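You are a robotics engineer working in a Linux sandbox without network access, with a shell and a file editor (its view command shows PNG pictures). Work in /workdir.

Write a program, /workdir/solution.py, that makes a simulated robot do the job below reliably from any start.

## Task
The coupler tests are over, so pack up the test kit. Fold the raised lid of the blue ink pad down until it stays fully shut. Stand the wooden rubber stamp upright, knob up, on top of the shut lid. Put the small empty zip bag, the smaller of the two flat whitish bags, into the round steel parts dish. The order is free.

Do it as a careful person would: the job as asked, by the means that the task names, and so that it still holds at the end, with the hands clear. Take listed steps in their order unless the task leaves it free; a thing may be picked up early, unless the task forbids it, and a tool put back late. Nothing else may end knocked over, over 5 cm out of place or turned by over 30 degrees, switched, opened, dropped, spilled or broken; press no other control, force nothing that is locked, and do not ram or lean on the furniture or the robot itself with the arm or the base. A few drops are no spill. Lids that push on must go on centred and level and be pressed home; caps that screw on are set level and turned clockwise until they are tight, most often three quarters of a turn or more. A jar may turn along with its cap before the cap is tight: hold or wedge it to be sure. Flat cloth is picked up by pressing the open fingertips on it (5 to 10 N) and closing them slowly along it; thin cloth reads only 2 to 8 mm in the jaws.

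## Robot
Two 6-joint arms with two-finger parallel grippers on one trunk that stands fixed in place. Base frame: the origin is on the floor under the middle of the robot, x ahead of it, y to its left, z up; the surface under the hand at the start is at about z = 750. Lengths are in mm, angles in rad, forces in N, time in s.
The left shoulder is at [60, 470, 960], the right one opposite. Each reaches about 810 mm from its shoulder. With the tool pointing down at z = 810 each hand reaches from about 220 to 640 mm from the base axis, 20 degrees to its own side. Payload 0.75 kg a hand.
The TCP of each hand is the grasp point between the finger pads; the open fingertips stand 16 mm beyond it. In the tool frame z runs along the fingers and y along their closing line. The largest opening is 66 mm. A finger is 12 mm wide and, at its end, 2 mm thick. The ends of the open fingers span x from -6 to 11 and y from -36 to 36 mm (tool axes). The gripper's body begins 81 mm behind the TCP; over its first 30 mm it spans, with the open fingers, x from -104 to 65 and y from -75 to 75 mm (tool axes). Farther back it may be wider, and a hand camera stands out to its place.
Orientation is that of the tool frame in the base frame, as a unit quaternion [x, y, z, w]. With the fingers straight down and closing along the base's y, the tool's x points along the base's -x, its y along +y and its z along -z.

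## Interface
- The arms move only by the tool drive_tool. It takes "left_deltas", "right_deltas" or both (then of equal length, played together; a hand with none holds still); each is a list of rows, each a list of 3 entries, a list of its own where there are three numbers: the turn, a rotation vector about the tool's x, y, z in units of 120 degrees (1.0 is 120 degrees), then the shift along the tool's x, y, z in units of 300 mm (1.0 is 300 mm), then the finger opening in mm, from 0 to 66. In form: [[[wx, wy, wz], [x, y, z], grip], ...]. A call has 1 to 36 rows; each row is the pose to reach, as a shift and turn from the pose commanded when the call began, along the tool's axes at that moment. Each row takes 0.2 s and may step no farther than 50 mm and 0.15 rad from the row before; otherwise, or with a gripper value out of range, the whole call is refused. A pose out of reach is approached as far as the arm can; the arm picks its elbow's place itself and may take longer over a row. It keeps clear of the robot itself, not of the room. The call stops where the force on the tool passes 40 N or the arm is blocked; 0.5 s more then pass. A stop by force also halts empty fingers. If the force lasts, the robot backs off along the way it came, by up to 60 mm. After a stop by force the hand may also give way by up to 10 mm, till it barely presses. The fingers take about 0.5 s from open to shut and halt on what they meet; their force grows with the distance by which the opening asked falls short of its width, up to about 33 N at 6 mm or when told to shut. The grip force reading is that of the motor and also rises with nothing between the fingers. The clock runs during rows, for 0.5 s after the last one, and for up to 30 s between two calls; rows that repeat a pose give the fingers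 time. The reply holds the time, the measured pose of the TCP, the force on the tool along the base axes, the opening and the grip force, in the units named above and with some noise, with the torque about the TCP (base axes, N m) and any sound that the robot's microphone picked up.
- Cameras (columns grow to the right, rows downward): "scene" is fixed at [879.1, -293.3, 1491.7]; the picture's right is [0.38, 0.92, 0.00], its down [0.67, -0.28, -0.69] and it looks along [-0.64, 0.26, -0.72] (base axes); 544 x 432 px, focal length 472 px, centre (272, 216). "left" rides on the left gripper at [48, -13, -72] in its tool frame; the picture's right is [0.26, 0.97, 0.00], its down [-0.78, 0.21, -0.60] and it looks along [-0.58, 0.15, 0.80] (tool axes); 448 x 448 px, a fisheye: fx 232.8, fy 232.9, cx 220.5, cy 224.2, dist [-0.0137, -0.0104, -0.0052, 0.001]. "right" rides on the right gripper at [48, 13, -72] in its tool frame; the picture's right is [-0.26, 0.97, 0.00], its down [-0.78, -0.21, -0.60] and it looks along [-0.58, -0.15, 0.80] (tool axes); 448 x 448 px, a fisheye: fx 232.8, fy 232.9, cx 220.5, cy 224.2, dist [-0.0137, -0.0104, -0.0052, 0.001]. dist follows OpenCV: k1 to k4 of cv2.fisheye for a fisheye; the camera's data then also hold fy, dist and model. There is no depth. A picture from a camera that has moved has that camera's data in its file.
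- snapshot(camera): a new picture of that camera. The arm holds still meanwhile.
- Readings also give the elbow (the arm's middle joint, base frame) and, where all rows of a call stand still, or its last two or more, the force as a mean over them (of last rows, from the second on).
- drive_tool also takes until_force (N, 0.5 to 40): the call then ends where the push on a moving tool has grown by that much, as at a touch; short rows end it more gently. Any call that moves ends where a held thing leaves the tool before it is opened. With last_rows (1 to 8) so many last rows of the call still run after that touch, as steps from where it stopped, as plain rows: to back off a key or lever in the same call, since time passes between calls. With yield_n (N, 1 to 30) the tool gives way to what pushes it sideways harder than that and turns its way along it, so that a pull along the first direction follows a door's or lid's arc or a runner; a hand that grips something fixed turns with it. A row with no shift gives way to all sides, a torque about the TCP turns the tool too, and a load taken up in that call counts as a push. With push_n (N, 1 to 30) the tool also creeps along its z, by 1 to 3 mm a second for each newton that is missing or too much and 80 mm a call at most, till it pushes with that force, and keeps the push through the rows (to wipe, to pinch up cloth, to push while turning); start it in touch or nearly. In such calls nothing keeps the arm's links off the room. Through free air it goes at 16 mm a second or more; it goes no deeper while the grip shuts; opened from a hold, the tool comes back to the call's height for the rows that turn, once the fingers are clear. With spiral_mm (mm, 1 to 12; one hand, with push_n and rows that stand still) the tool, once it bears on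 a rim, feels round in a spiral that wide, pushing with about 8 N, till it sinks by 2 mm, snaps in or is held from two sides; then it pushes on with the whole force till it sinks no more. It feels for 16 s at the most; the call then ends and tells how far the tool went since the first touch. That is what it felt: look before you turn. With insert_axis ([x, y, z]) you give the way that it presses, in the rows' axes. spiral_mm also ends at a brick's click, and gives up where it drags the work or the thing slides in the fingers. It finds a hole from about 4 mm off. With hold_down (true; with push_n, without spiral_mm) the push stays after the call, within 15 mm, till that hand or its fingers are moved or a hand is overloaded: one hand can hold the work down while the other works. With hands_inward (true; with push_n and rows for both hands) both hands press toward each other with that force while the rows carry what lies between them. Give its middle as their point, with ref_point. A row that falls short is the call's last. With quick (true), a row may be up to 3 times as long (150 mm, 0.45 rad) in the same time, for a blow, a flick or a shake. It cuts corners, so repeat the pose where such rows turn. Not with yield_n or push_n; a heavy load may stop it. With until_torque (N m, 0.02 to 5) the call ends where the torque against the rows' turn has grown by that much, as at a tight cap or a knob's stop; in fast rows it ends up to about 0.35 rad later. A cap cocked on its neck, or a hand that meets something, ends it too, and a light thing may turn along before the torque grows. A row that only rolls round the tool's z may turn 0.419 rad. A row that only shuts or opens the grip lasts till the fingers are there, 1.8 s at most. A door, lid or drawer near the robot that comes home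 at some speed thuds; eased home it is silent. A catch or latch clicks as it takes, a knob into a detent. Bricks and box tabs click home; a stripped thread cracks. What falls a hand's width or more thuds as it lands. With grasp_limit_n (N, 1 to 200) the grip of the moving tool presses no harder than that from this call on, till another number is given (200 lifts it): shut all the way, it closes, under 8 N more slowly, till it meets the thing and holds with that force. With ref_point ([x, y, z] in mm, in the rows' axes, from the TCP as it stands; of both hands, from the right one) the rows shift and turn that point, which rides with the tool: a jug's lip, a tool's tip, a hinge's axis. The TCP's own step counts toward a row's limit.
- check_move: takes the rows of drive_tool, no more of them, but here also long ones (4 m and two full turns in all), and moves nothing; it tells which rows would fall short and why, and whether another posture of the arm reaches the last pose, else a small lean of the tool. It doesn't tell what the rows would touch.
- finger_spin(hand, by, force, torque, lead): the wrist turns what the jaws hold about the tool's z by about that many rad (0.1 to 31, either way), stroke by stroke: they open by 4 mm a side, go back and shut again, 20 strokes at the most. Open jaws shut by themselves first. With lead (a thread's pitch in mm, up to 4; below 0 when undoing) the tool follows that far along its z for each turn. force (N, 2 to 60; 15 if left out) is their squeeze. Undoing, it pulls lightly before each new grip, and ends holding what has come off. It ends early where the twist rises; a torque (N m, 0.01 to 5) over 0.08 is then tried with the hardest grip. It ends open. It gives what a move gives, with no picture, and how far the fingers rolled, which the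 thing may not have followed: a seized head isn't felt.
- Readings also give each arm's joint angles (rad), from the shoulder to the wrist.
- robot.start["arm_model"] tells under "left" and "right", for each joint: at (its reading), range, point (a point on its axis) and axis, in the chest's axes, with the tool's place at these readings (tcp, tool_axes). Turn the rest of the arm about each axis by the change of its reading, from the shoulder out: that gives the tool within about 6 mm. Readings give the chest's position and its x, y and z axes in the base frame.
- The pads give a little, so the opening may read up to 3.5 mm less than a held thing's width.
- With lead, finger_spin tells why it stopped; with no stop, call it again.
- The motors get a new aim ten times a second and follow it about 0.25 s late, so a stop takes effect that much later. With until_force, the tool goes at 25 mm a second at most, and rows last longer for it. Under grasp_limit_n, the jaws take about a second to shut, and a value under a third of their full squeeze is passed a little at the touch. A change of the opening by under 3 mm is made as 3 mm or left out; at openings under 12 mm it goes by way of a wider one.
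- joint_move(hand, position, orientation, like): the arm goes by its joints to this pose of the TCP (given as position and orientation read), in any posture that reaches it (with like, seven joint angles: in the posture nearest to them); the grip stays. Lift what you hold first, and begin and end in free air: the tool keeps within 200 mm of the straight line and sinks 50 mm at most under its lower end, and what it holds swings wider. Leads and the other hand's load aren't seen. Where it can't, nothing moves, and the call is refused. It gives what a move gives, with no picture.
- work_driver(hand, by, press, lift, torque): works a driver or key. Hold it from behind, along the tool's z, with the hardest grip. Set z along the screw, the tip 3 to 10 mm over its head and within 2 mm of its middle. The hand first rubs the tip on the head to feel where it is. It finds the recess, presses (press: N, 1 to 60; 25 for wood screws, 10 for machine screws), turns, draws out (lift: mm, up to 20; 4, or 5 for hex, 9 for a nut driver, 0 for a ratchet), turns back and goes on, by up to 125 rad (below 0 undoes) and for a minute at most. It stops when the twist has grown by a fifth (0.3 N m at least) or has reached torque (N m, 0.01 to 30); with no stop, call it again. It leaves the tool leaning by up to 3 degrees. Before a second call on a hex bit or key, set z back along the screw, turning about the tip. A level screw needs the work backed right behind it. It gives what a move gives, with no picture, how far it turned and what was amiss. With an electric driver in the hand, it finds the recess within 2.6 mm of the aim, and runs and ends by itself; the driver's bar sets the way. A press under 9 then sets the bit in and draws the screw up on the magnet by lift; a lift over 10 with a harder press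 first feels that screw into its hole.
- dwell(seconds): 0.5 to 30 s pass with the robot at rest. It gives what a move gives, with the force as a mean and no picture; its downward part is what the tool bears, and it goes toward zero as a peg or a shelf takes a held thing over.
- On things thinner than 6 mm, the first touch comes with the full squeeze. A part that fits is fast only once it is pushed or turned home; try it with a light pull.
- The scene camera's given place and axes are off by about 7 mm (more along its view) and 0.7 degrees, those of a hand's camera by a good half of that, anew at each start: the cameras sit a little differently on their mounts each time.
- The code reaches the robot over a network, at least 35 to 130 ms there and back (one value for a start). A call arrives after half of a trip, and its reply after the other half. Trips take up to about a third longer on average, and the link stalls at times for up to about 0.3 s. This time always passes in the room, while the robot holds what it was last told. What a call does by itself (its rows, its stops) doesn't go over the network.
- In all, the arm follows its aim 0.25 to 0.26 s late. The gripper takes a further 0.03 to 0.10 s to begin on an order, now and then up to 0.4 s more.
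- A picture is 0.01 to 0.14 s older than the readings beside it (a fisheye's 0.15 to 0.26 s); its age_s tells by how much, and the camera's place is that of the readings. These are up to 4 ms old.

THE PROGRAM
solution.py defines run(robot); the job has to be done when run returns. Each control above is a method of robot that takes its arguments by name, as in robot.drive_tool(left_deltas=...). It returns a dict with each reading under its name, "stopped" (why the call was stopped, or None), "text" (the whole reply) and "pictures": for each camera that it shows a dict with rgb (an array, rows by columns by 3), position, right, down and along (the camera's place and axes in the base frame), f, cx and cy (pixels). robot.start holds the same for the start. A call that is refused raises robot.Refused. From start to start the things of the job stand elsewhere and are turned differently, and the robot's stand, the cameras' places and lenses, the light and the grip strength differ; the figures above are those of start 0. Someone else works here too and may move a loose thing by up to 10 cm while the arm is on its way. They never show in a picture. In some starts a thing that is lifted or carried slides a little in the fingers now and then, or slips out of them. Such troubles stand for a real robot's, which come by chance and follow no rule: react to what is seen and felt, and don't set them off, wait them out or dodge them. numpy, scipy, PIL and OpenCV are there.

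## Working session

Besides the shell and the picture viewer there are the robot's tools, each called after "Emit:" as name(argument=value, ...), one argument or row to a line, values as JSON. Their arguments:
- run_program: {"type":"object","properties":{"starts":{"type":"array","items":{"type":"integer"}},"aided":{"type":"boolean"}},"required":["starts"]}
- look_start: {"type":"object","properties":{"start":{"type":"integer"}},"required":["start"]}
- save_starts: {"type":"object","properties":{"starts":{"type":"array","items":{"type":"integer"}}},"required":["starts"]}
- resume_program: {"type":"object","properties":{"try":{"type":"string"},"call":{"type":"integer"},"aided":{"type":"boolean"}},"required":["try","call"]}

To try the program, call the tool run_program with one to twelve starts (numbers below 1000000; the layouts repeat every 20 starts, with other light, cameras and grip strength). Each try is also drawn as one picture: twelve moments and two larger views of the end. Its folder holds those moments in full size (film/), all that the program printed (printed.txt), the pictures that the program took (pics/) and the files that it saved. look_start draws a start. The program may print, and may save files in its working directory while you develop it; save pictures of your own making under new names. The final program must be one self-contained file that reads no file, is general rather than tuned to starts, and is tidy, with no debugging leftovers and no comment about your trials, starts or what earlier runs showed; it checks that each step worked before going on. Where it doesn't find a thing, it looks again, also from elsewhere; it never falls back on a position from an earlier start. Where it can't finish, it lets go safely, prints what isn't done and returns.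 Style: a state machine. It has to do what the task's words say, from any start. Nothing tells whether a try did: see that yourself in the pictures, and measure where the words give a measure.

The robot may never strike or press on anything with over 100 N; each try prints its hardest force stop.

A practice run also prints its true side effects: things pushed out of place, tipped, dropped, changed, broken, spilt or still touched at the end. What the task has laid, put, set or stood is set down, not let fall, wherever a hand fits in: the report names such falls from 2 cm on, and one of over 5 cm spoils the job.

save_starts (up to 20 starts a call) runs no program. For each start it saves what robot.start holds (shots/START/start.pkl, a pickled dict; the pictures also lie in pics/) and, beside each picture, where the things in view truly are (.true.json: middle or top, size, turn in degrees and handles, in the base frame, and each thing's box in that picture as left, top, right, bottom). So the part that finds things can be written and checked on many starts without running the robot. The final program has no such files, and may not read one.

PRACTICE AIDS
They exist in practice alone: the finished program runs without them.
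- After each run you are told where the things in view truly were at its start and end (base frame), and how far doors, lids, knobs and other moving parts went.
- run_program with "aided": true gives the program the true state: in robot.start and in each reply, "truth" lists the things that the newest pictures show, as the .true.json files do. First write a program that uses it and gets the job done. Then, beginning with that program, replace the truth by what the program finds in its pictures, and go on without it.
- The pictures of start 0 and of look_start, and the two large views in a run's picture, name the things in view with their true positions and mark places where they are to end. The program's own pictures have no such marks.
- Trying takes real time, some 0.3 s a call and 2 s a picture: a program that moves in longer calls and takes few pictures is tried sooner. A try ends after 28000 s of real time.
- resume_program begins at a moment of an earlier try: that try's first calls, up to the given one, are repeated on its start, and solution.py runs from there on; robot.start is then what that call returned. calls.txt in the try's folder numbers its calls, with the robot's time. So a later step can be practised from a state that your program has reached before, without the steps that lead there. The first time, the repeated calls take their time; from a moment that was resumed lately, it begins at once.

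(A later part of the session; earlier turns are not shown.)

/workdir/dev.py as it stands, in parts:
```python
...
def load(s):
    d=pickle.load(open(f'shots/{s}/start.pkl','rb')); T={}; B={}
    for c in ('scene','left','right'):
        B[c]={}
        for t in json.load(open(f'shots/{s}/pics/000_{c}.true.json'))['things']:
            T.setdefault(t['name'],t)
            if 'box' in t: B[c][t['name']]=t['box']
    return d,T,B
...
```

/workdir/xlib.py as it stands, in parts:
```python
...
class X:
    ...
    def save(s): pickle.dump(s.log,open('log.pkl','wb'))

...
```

View /workdir/runs/036_start129/film.png

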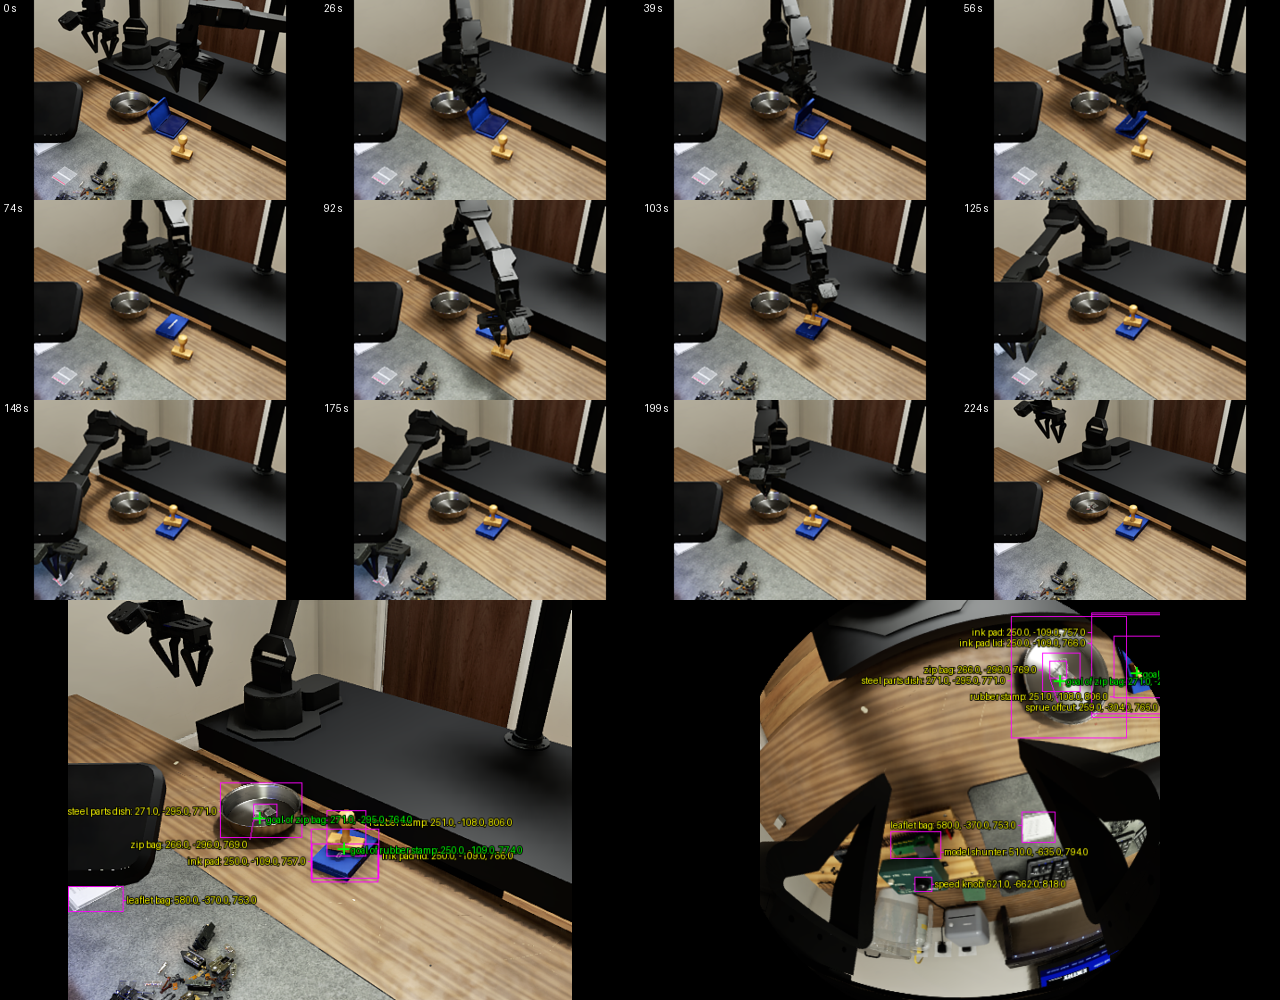

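View /workdir/runs/036_start128/film.png

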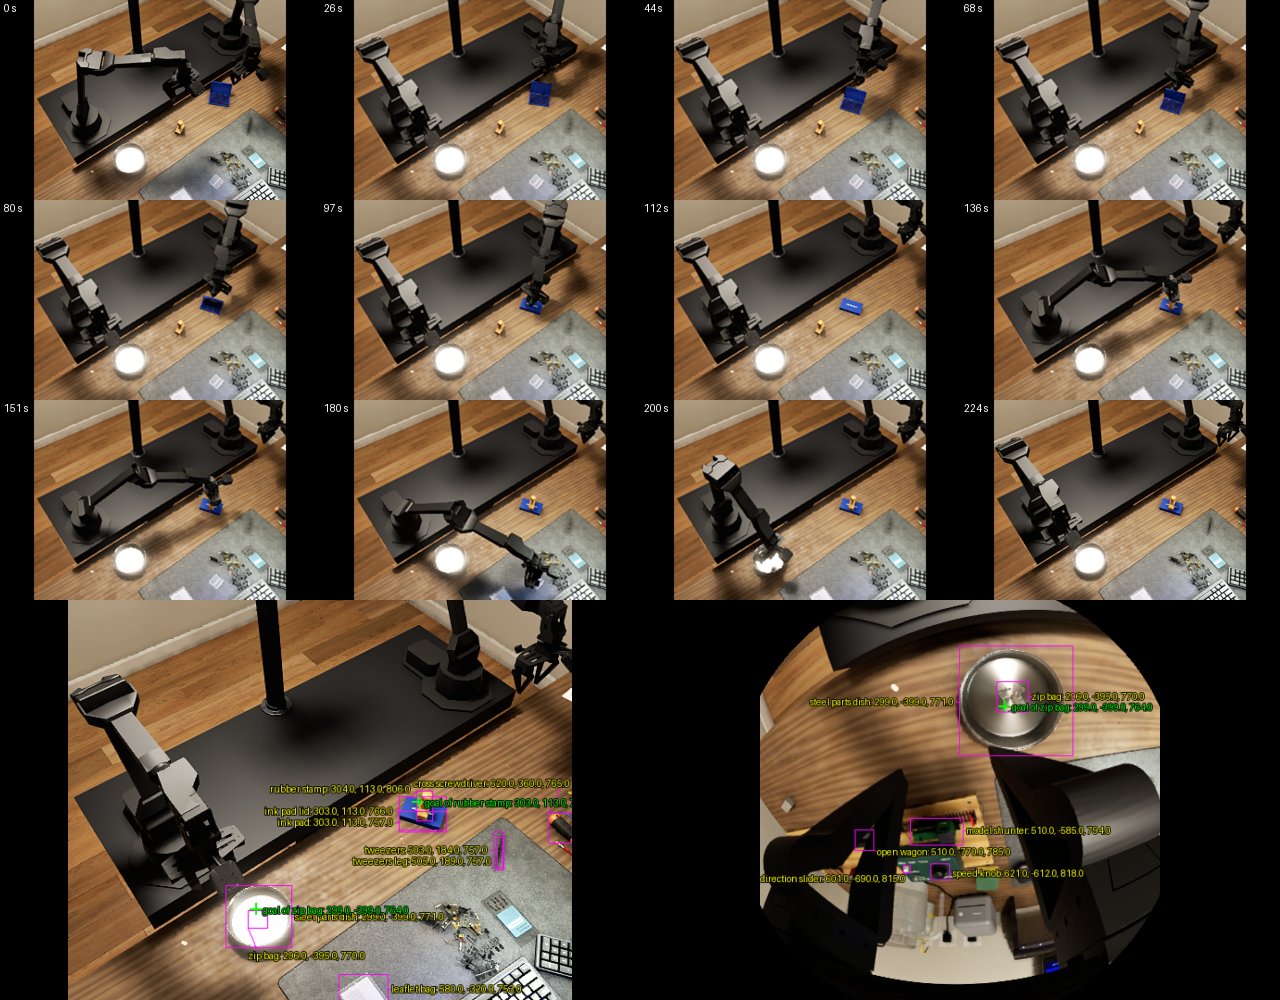

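```bash
cd /workdir && cat runs/036_start129/printed.txt; ls runs/036_start129 runs/036_start129/pics | head -80; cut -c1-220 runs/036_start129/calls.txt | tail -62; sed -n 1291,1473p solution.py
```

```text
pinch_bag: the right arm was stopped: stopped in row 1 (right hand): the held thing left the tool; the commanded pose is now the measured one
Done.
runs/036_start129:
calls.txt
film
film.png
pics
printed.txt
solution.py

runs/036_start129/pics:
000_left.json
000_left.png
000_right.json
000_right.png
000_scene.json
000_scene.png
004_right.json
004_right.png
007_right.json
007_right.png
009_right.json
009_right.png
017_right.json
017_right.png
023_right.json
023_right.png
029_right.json
029_right.png
035_right.json
035_right.png
050_right.json
050_right.png
055_right.json
055_right.png
057_right.json
057_right.png
062_right.json
062_right.png
070_right.json
070_right.png
073_right.json
073_right.png
085_right.json
085_right.png
089_right.json
089_right.png
092_right.json
092_right.png
095_right.json
095_right.png
119_right.json
119_right.png
121_right.json
121_right.png
125_right.json
125_right.png
144_right.json
144_right.png
146_right.json
146_right.png
148_right.json
148_right.png
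155_right.json
155_right.png
158_right.json
158_right.png
70 122.3 s drive_tool
71 122.4 s snapshot
72 124.9 s drive_tool
73 125.0 s snapshot
74 128.0 s drive_tool
75 129.5 s drive_tool
76 129.6 s snapshot
77 132.0 s drive_tool
78 133.5 s drive_tool
79 134.7 s drive_tool
80 136.0 s drive_tool
81 137.2 s drive_tool
82 138.5 s drive_tool
83 139.7 s drive_tool
84 141.0 s drive_tool
85 142.2 s drive_tool
86 143.4 s drive_tool
87 144.7 s drive_tool
88 146.1 s drive_tool
89 147.6 s drive_tool
90 148.9 s drive_tool
91 150.3 s drive_tool
92 151.8 s drive_tool
93 153.2 s drive_tool
94 156.7 s drive_tool
95 159.5 s drive_tool
96 159.7 s snapshot
97 162.7 s drive_tool
98 162.9 s snapshot
99 166.2 s drive_tool
100 167.7 s drive_tool
101 167.8 s snapshot
102 170.4 s drive_tool
103 171.6 s drive_tool
104 172.9 s drive_tool
105 174.1 s drive_tool
106 175.3 s drive_tool
107 176.6 s drive_tool
108 177.8 s drive_tool
109 179.1 s drive_tool
110 180.3 s drive_tool
111 181.8 s drive_tool
112 183.2 s drive_tool
113 184.7 s drive_tool
114 190.7 s drive_tool
115 193.2 s drive_tool
116 198.7 s drive_tool
117 198.8 s snapshot
118 200.3 s drive_tool
119 200.5 s snapshot
120 202.8 s drive_tool
121 202.9 s snapshot
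122 205.5 s drive_tool
123 207.2 s drive_tool
124 209.1 s drive_tool
125 210.9 s drive_tool
126 213.4 s drive_tool
127 213.5 s snapshot
128 215.4 s drive_tool
129 218.0 s drive_tool
130 218.2 s snapshot
131 224.0 s drive_tool
    # ------------------------------------------------------------ the bag

    def pinch(self, clearance):
        """The tool's pose that has both fingertips level and so far above the bag."""
        spot = self.bag.pose[:3]
        lean = self.lean(spot + 25 * UP)
        rotation = self.arm.pointing(spot, lean)
        return spot + clearance * UP - rotation @ (PINCH_IN_HAND - [np.interp(lean, [0, 0.1], [5, 0]), 0, 0]), rotation

    def reach_bag(self):
        """Comes down over the bag in stages, levelling the fingertips by the pictures on the way."""
        bag, arm = self.bag, self.take(self.right)
        self.hover(bag.pose[:3], 145, grip=44 if bag.creased else 36)
        view = self.sight(bag, arm.look())
        if apart(bag.pose, self.dish.pose) < 50:
            return self.check_bag
        levelled = False
        for back, clearance in ((50, 0), (0, 14)):
            position, rotation = self.pinch(clearance)
            if back:
                arm.go((position - back * rotation[:, 2], rotation))
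            else:
                arm.settle(position, rotation, within=3.0)
            before, view = view, arm.look()
            error = level(before, view, bag.pose[:3])
            if error is not None:
                arm.correct(error)
                view, levelled = view.corrected(error), True
            self.sight(bag, view, MOVED + 10 * bag.creased)
        if not levelled:
            raise Setback("the slope of the hand is not known")
        return self.pinch_bag

    def pinch_bag(self):
        """Presses the open fingertips on the bag and closes them slowly along it."""
        arm, bag = self.arm, self.bag
        position, rotation = self.pinch(7)
        arm.settle(position, rotation, within=5.5)
        if not arm.touch_down(position[2] - 19, 6.5):
            raise Setback("the fingers do not meet the desk")
        self.load, self.pickup, bag.creased = bag, (arm.position, arm.rotation), True
        arm.set_grip(30, 20, 12, 0)
        arm.rise(arm.position[2] + 35, 8.0)
        if not self.holding():
            raise Setback("the pinch missed the bag")
        return self.carry_bag

    def over_dish(self, height):
        """The tool's pose that has the pinched fold at this height over the middle of the dish."""
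        spot = np.r_[self.dish.pose[:2], height]
        rotation = self.arm.pointing(spot, self.lean(spot + 60 * UP))
        return spot - rotation @ PINCH_IN_HAND, rotation

    def top_along(self, start, end):
        """The height of the stamp or the pad, if the hand would pass close to them."""
        way = cKDTree(np.linspace(start[:2], end[:2], 30))
        parts = [part for thing in (self.stamp, self.pad) if thing.pose is not None for part in thing.parts(thing.pose)]
        return max([part[:, 2].max() for part in parts if way.query(part[:, :2])[0].min() < 70], default=DESK - 50)

    def carry_bag(self):
        """Carries the bag low over the desk and only just over the rim, so that it could not fall far."""
        arm, dish = self.arm, self.dish
        position, rotation = self.over_dish(dish.height + OVER_RIM)
        short = position + unit((arm.position - position) * [1, 1, 0]) * min(200, apart(arm.position, position))
        height = self.top_along(arm.position, position) + 25 + FINGERTIP
        arm.rise(height)
        way = [np.r_[place[:2], max(z, height)]
               for place, z in ((short, arm.position[2] + 10), (short, short[2] + 8), (position, position[2] + 4))]
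        rotations = [arm.pointing(place, self.lean(place + 20 * UP)) for place in way[:2]] + [rotation]
        arm.go(*zip(way, rotations), step=25.0)
        self.sight(dish, arm.look())
        position, rotation = self.over_dish(dish.height + OVER_RIM)
        if np.linalg.norm(position - arm.position) > MOVED:
            arm.go((position, rotation), step=20.0)
            self.sight(dish, arm.look(), MOVED)
        return self.lay_bag

    def lay_bag(self):
        """Lowers the bag to the floor of the dish and lets go there."""
        arm, dish = self.arm, self.dish
        arm.settle(*self.over_dish(dish.floor + 12), within=3.0)
        self.sight(dish, arm.look(), MOVED)
        if not self.holding():
            raise Setback("the bag has slipped out")
        self.bag.pose = np.r_[dish.pose[:2], dish.floor, 0, 0, 0, 0]
        self.let_go(8, 16, 28, 44)
        arm.rise(dish.floor + 85, 10.0)
        return self.check_bag

    def check_bag(self):
        bag, dish = self.bag, self.dish
        for roll in (None, 1.5, -1.5):
            if roll:
                self.hover(np.r_[dish.pose[:2], dish.floor], 110, roll)
            view = self.sight(dish, self.arm.look())
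            floor = np.r_[dish.pose[:2], dish.floor]
            sighting = bag.find_stripe(view, floor, 50) or bag.find_flat(view, floor, 10)
            if sighting and apart(sighting.pose, floor) < 50:
                bag.pose = sighting.pose
                self.done.add("bag")
                return self.choose
        bag.lost = True
        raise Setback("the bag is not seen in the dish")

    # ------------------------------------------------------------ setbacks and the end

    def after_setback(self, failed):
        """The state that follows one that has failed."""
        self.setbacks += 1
        if self.setbacks >= MOST_SETBACKS:
            return None if failed == self.give_up else self.give_up
        return self.get_clear if failed == self.put_back else self.recover

    def recover(self):
        """Goes on with a thing that is still held, as long as its goal can be found."""
        self.stamp.upset |= self.task == "stamp"
        if not self.holding() or self.pickup is None:
            return self.get_clear
        goal = self.pad if self.load is self.stamp else self.dish
        if goal.lost:
            self.adopt(goal, goal.search(self.scene()))
        if goal.lost or self.tries[self.task] <= 0:
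            return self.put_back
        self.tries[self.task] -= 1
        if self.load is self.bag:
            self.arm.rise(self.dish.height + OVER_RIM + FINGERTIP)
            return self.carry_bag
        return self.carry_stamp

    def put_back(self):
        """Sets the held thing down where it was taken from."""
        arm, (position, rotation) = self.arm, self.pickup
        height = max(arm.position[2], position[2] + 35)
        arm.rise(height)
        arm.go((np.r_[position[:2], height], rotation), (position + 12 * UP, rotation), step=22.0)
        arm.touch_down(position[2] - 20, 3.0)
        return self.get_clear

    def get_clear(self):
        """Opens the fingers if they had a load, which is then looked for below them, and rises."""
        arm, load = self.arm, self.load
        if load is not None:
            load.pose = np.r_[arm.position[:2], load.height, load.pose[YAW], 0, 0, 0]
            self.let_go(25, 33, 44)
        arm.rise(TRAVEL)
        return self.choose

    def give_up(self):
        if self.holding() and self.pickup is not None:
            with contextlib.suppress(Setback):
                self.put_back()
        self.get_clear()
        return None

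    def review(self):
        """Sees that the lid and the stamp are still as they were left."""
        self.reviewed = True
        if "stamp" in self.done:
            self.done.remove("stamp")
            self.take(self.nearest(self.pad.pose))
            self.hover(self.stamp.pose[:3], 90, grip=OPEN)
            self.relay = None
            return self.check_stamp
        return self.choose

    def finish(self):
        for arm in self.arms:
            self.arm = arm
            arm.park()
        return None


def run(robot):
    job = Job(robot)
    state = job.survey
    while state:
        try:
            state = state()
        except (Setback, robot.Refused, ValueError) as setback:
            print(f"{state.__name__}: {setback}")
            state = job.after_setback(state)
    undone = [text for task, text in TASKS.items() if task not in job.done]
    print("Not done: " + "; ".join(undone) if undone else "Done.")
```

```bash
cd /workdir && python - <<'E'
from PIL import Image, ImageDraw
import json,glob
d='runs/036_start129/pics/'
names=['095_right','119_right','121_right','125_right','144_right','148_right']
im=Image.new('RGB',(448*3,448*2))
for i,n in enumerate(names):
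    p=Image.open(d+n+'.png').convert('RGB'); ImageDraw.Draw(p).text((5,5),n,fill=(255,255,0))
    im.paste(p,((i%3)*448,(i//3)*448))
    j=json.load(open(d+n+'.json')); print(n,j.get('position'))
im.save('/tmp/m129.png')
d='runs/036_start128/pics/'
fs=sorted(f for f in glob.glob(d+'*.png') if not f.split('/')[-1].startswith('000'))[:8]
im=Image.new('RGB',(448*4,448*2))
for i,f in enumerate(fs):
    p=Image.open(f).convert('RGB').resize((448,448)); ImageDraw.Draw(p).text((5,5),f.split('/')[-1],fill=(255,255,0))
    im.paste(p,((i%4)*448,(i//4)*448))
    j=json.load(open(f[:-4]+'.json')); print(f.split('/')[-1],j.get('position'))
im.save('/tmp/m128.png')
E
head -24 runs/036_start128/calls.txt; ls runs/036_start128/film
```

```text
095_right [555.2, -217.2, 844.4]
119_right [521.7, -232.8, 945.5]
121_right [546.5, -214.1, 878.5]
125_right [558.7, -209.0, 840.8]
144_right [237.0, -319.5, 904.2]
148_right [224.6, -305.2, 861.0]
005_left.png [319.2, 201.9, 991.3]
008_left.png [281.8, 243.0, 933.7]
010_left.png [279.9, 239.3, 886.6]
014_left.png [316.4, 194.1, 994.4]
018_left.png [297.0, 100.8, 992.7]
021_left.png [271.4, 157.3, 931.6]
023_left.png [271.5, 152.9, 881.9]
030_left.png [283.1, 126.9, 894.9]
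1 10.1 s drive_tool
2 17.2 s drive_tool
3 17.3 s snapshot
4 26.0 s drive_tool
5 26.1 s snapshot
6 29.0 s drive_tool
7 29.1 s snapshot
8 33.0 s drive_tool
9 35.2 s drive_tool
10 35.3 s snapshot
11 44.2 s drive_tool
12 47.2 s drive_tool
13 47.3 s snapshot
14 55.5 s drive_tool
15 55.6 s snapshot
16 58.4 s drive_tool
17 58.5 s snapshot
18 60.3 s drive_tool
19 61.9 s drive_tool
20 63.6 s drive_tool
21 65.0 s drive_tool
22 66.6 s drive_tool
23 66.7 s snapshot
24 68.3 s drive_tool
00_0s.png
01_26s.png
02_44s.png
03_68s.png
04_80s.png
05_97s.png
06_112s.png
07_136s.png
08_151s.png
09_180s.png
10_200s.png
11_224s.png
```

View /tmp/m129.png

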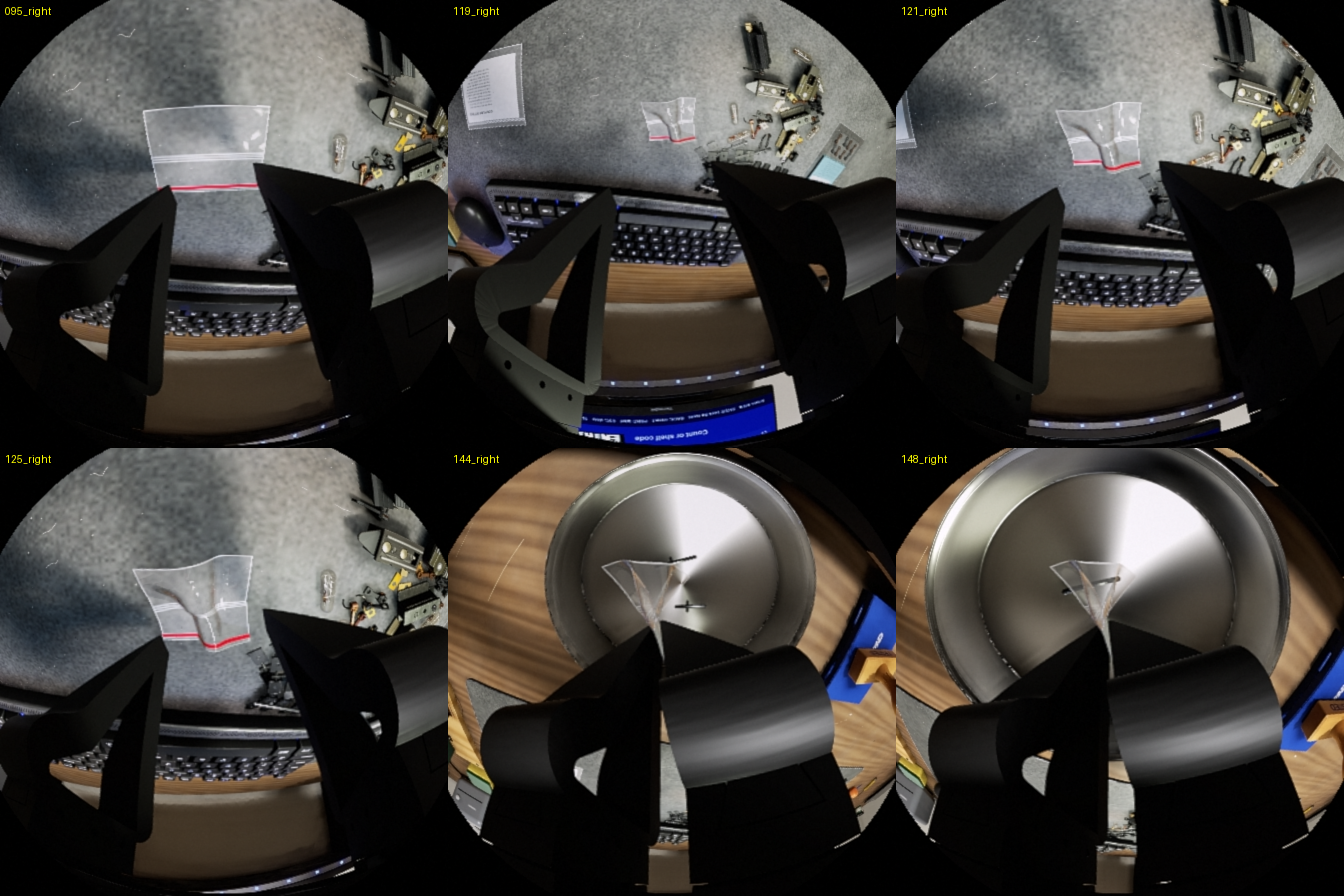

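View /tmp/m128.png

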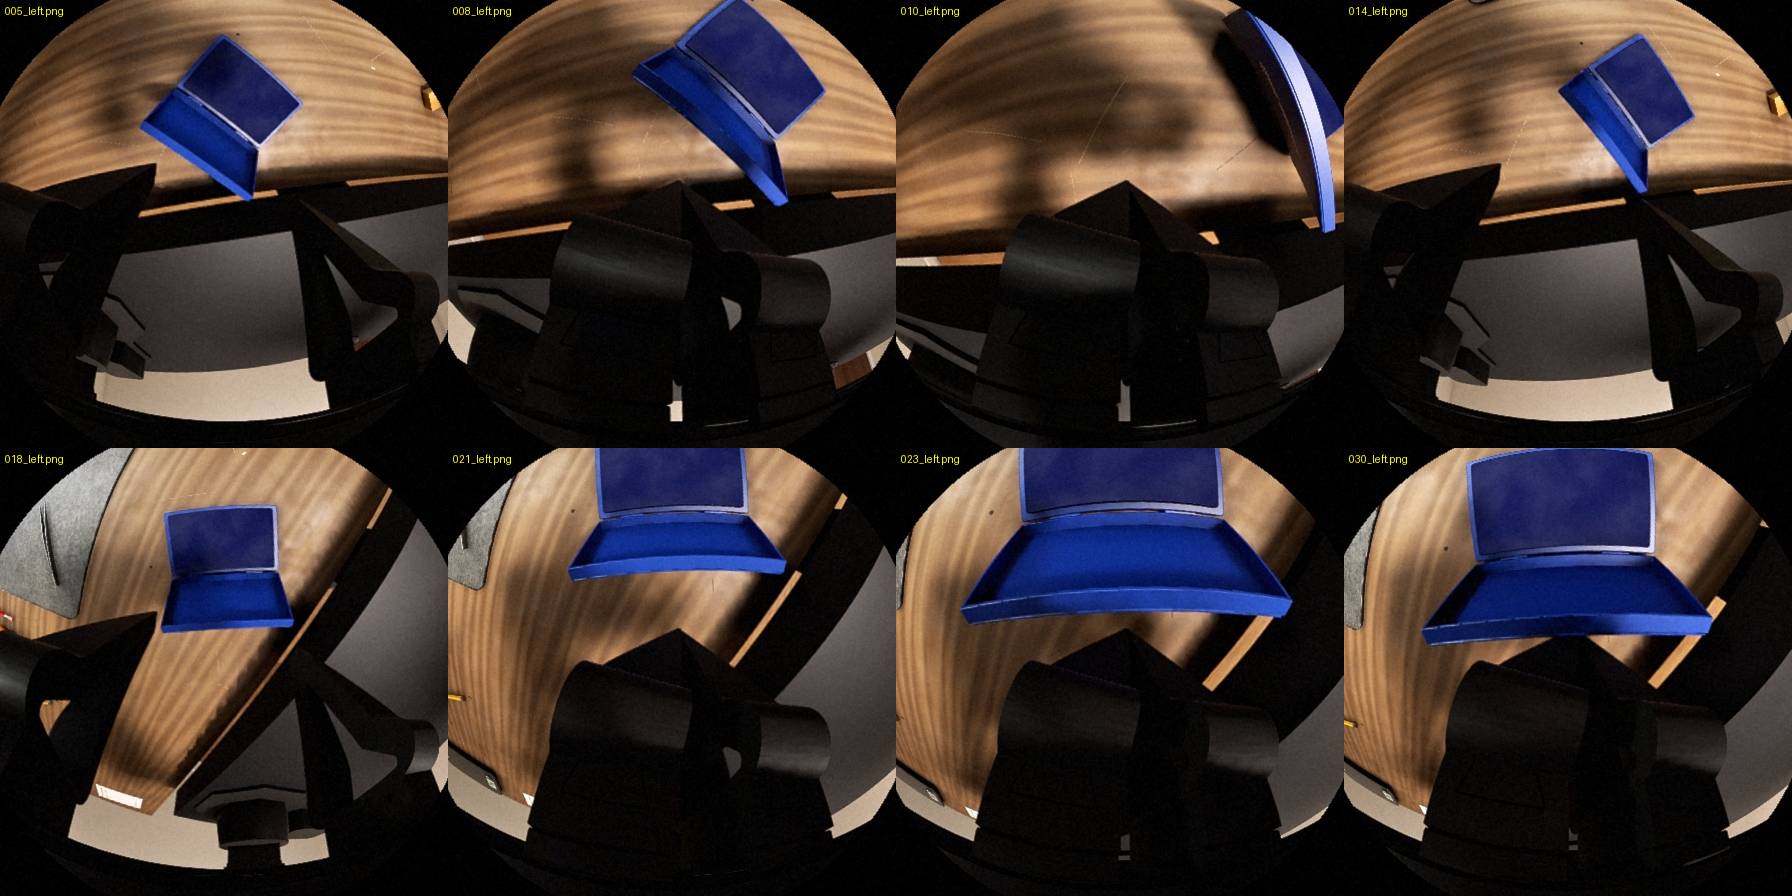

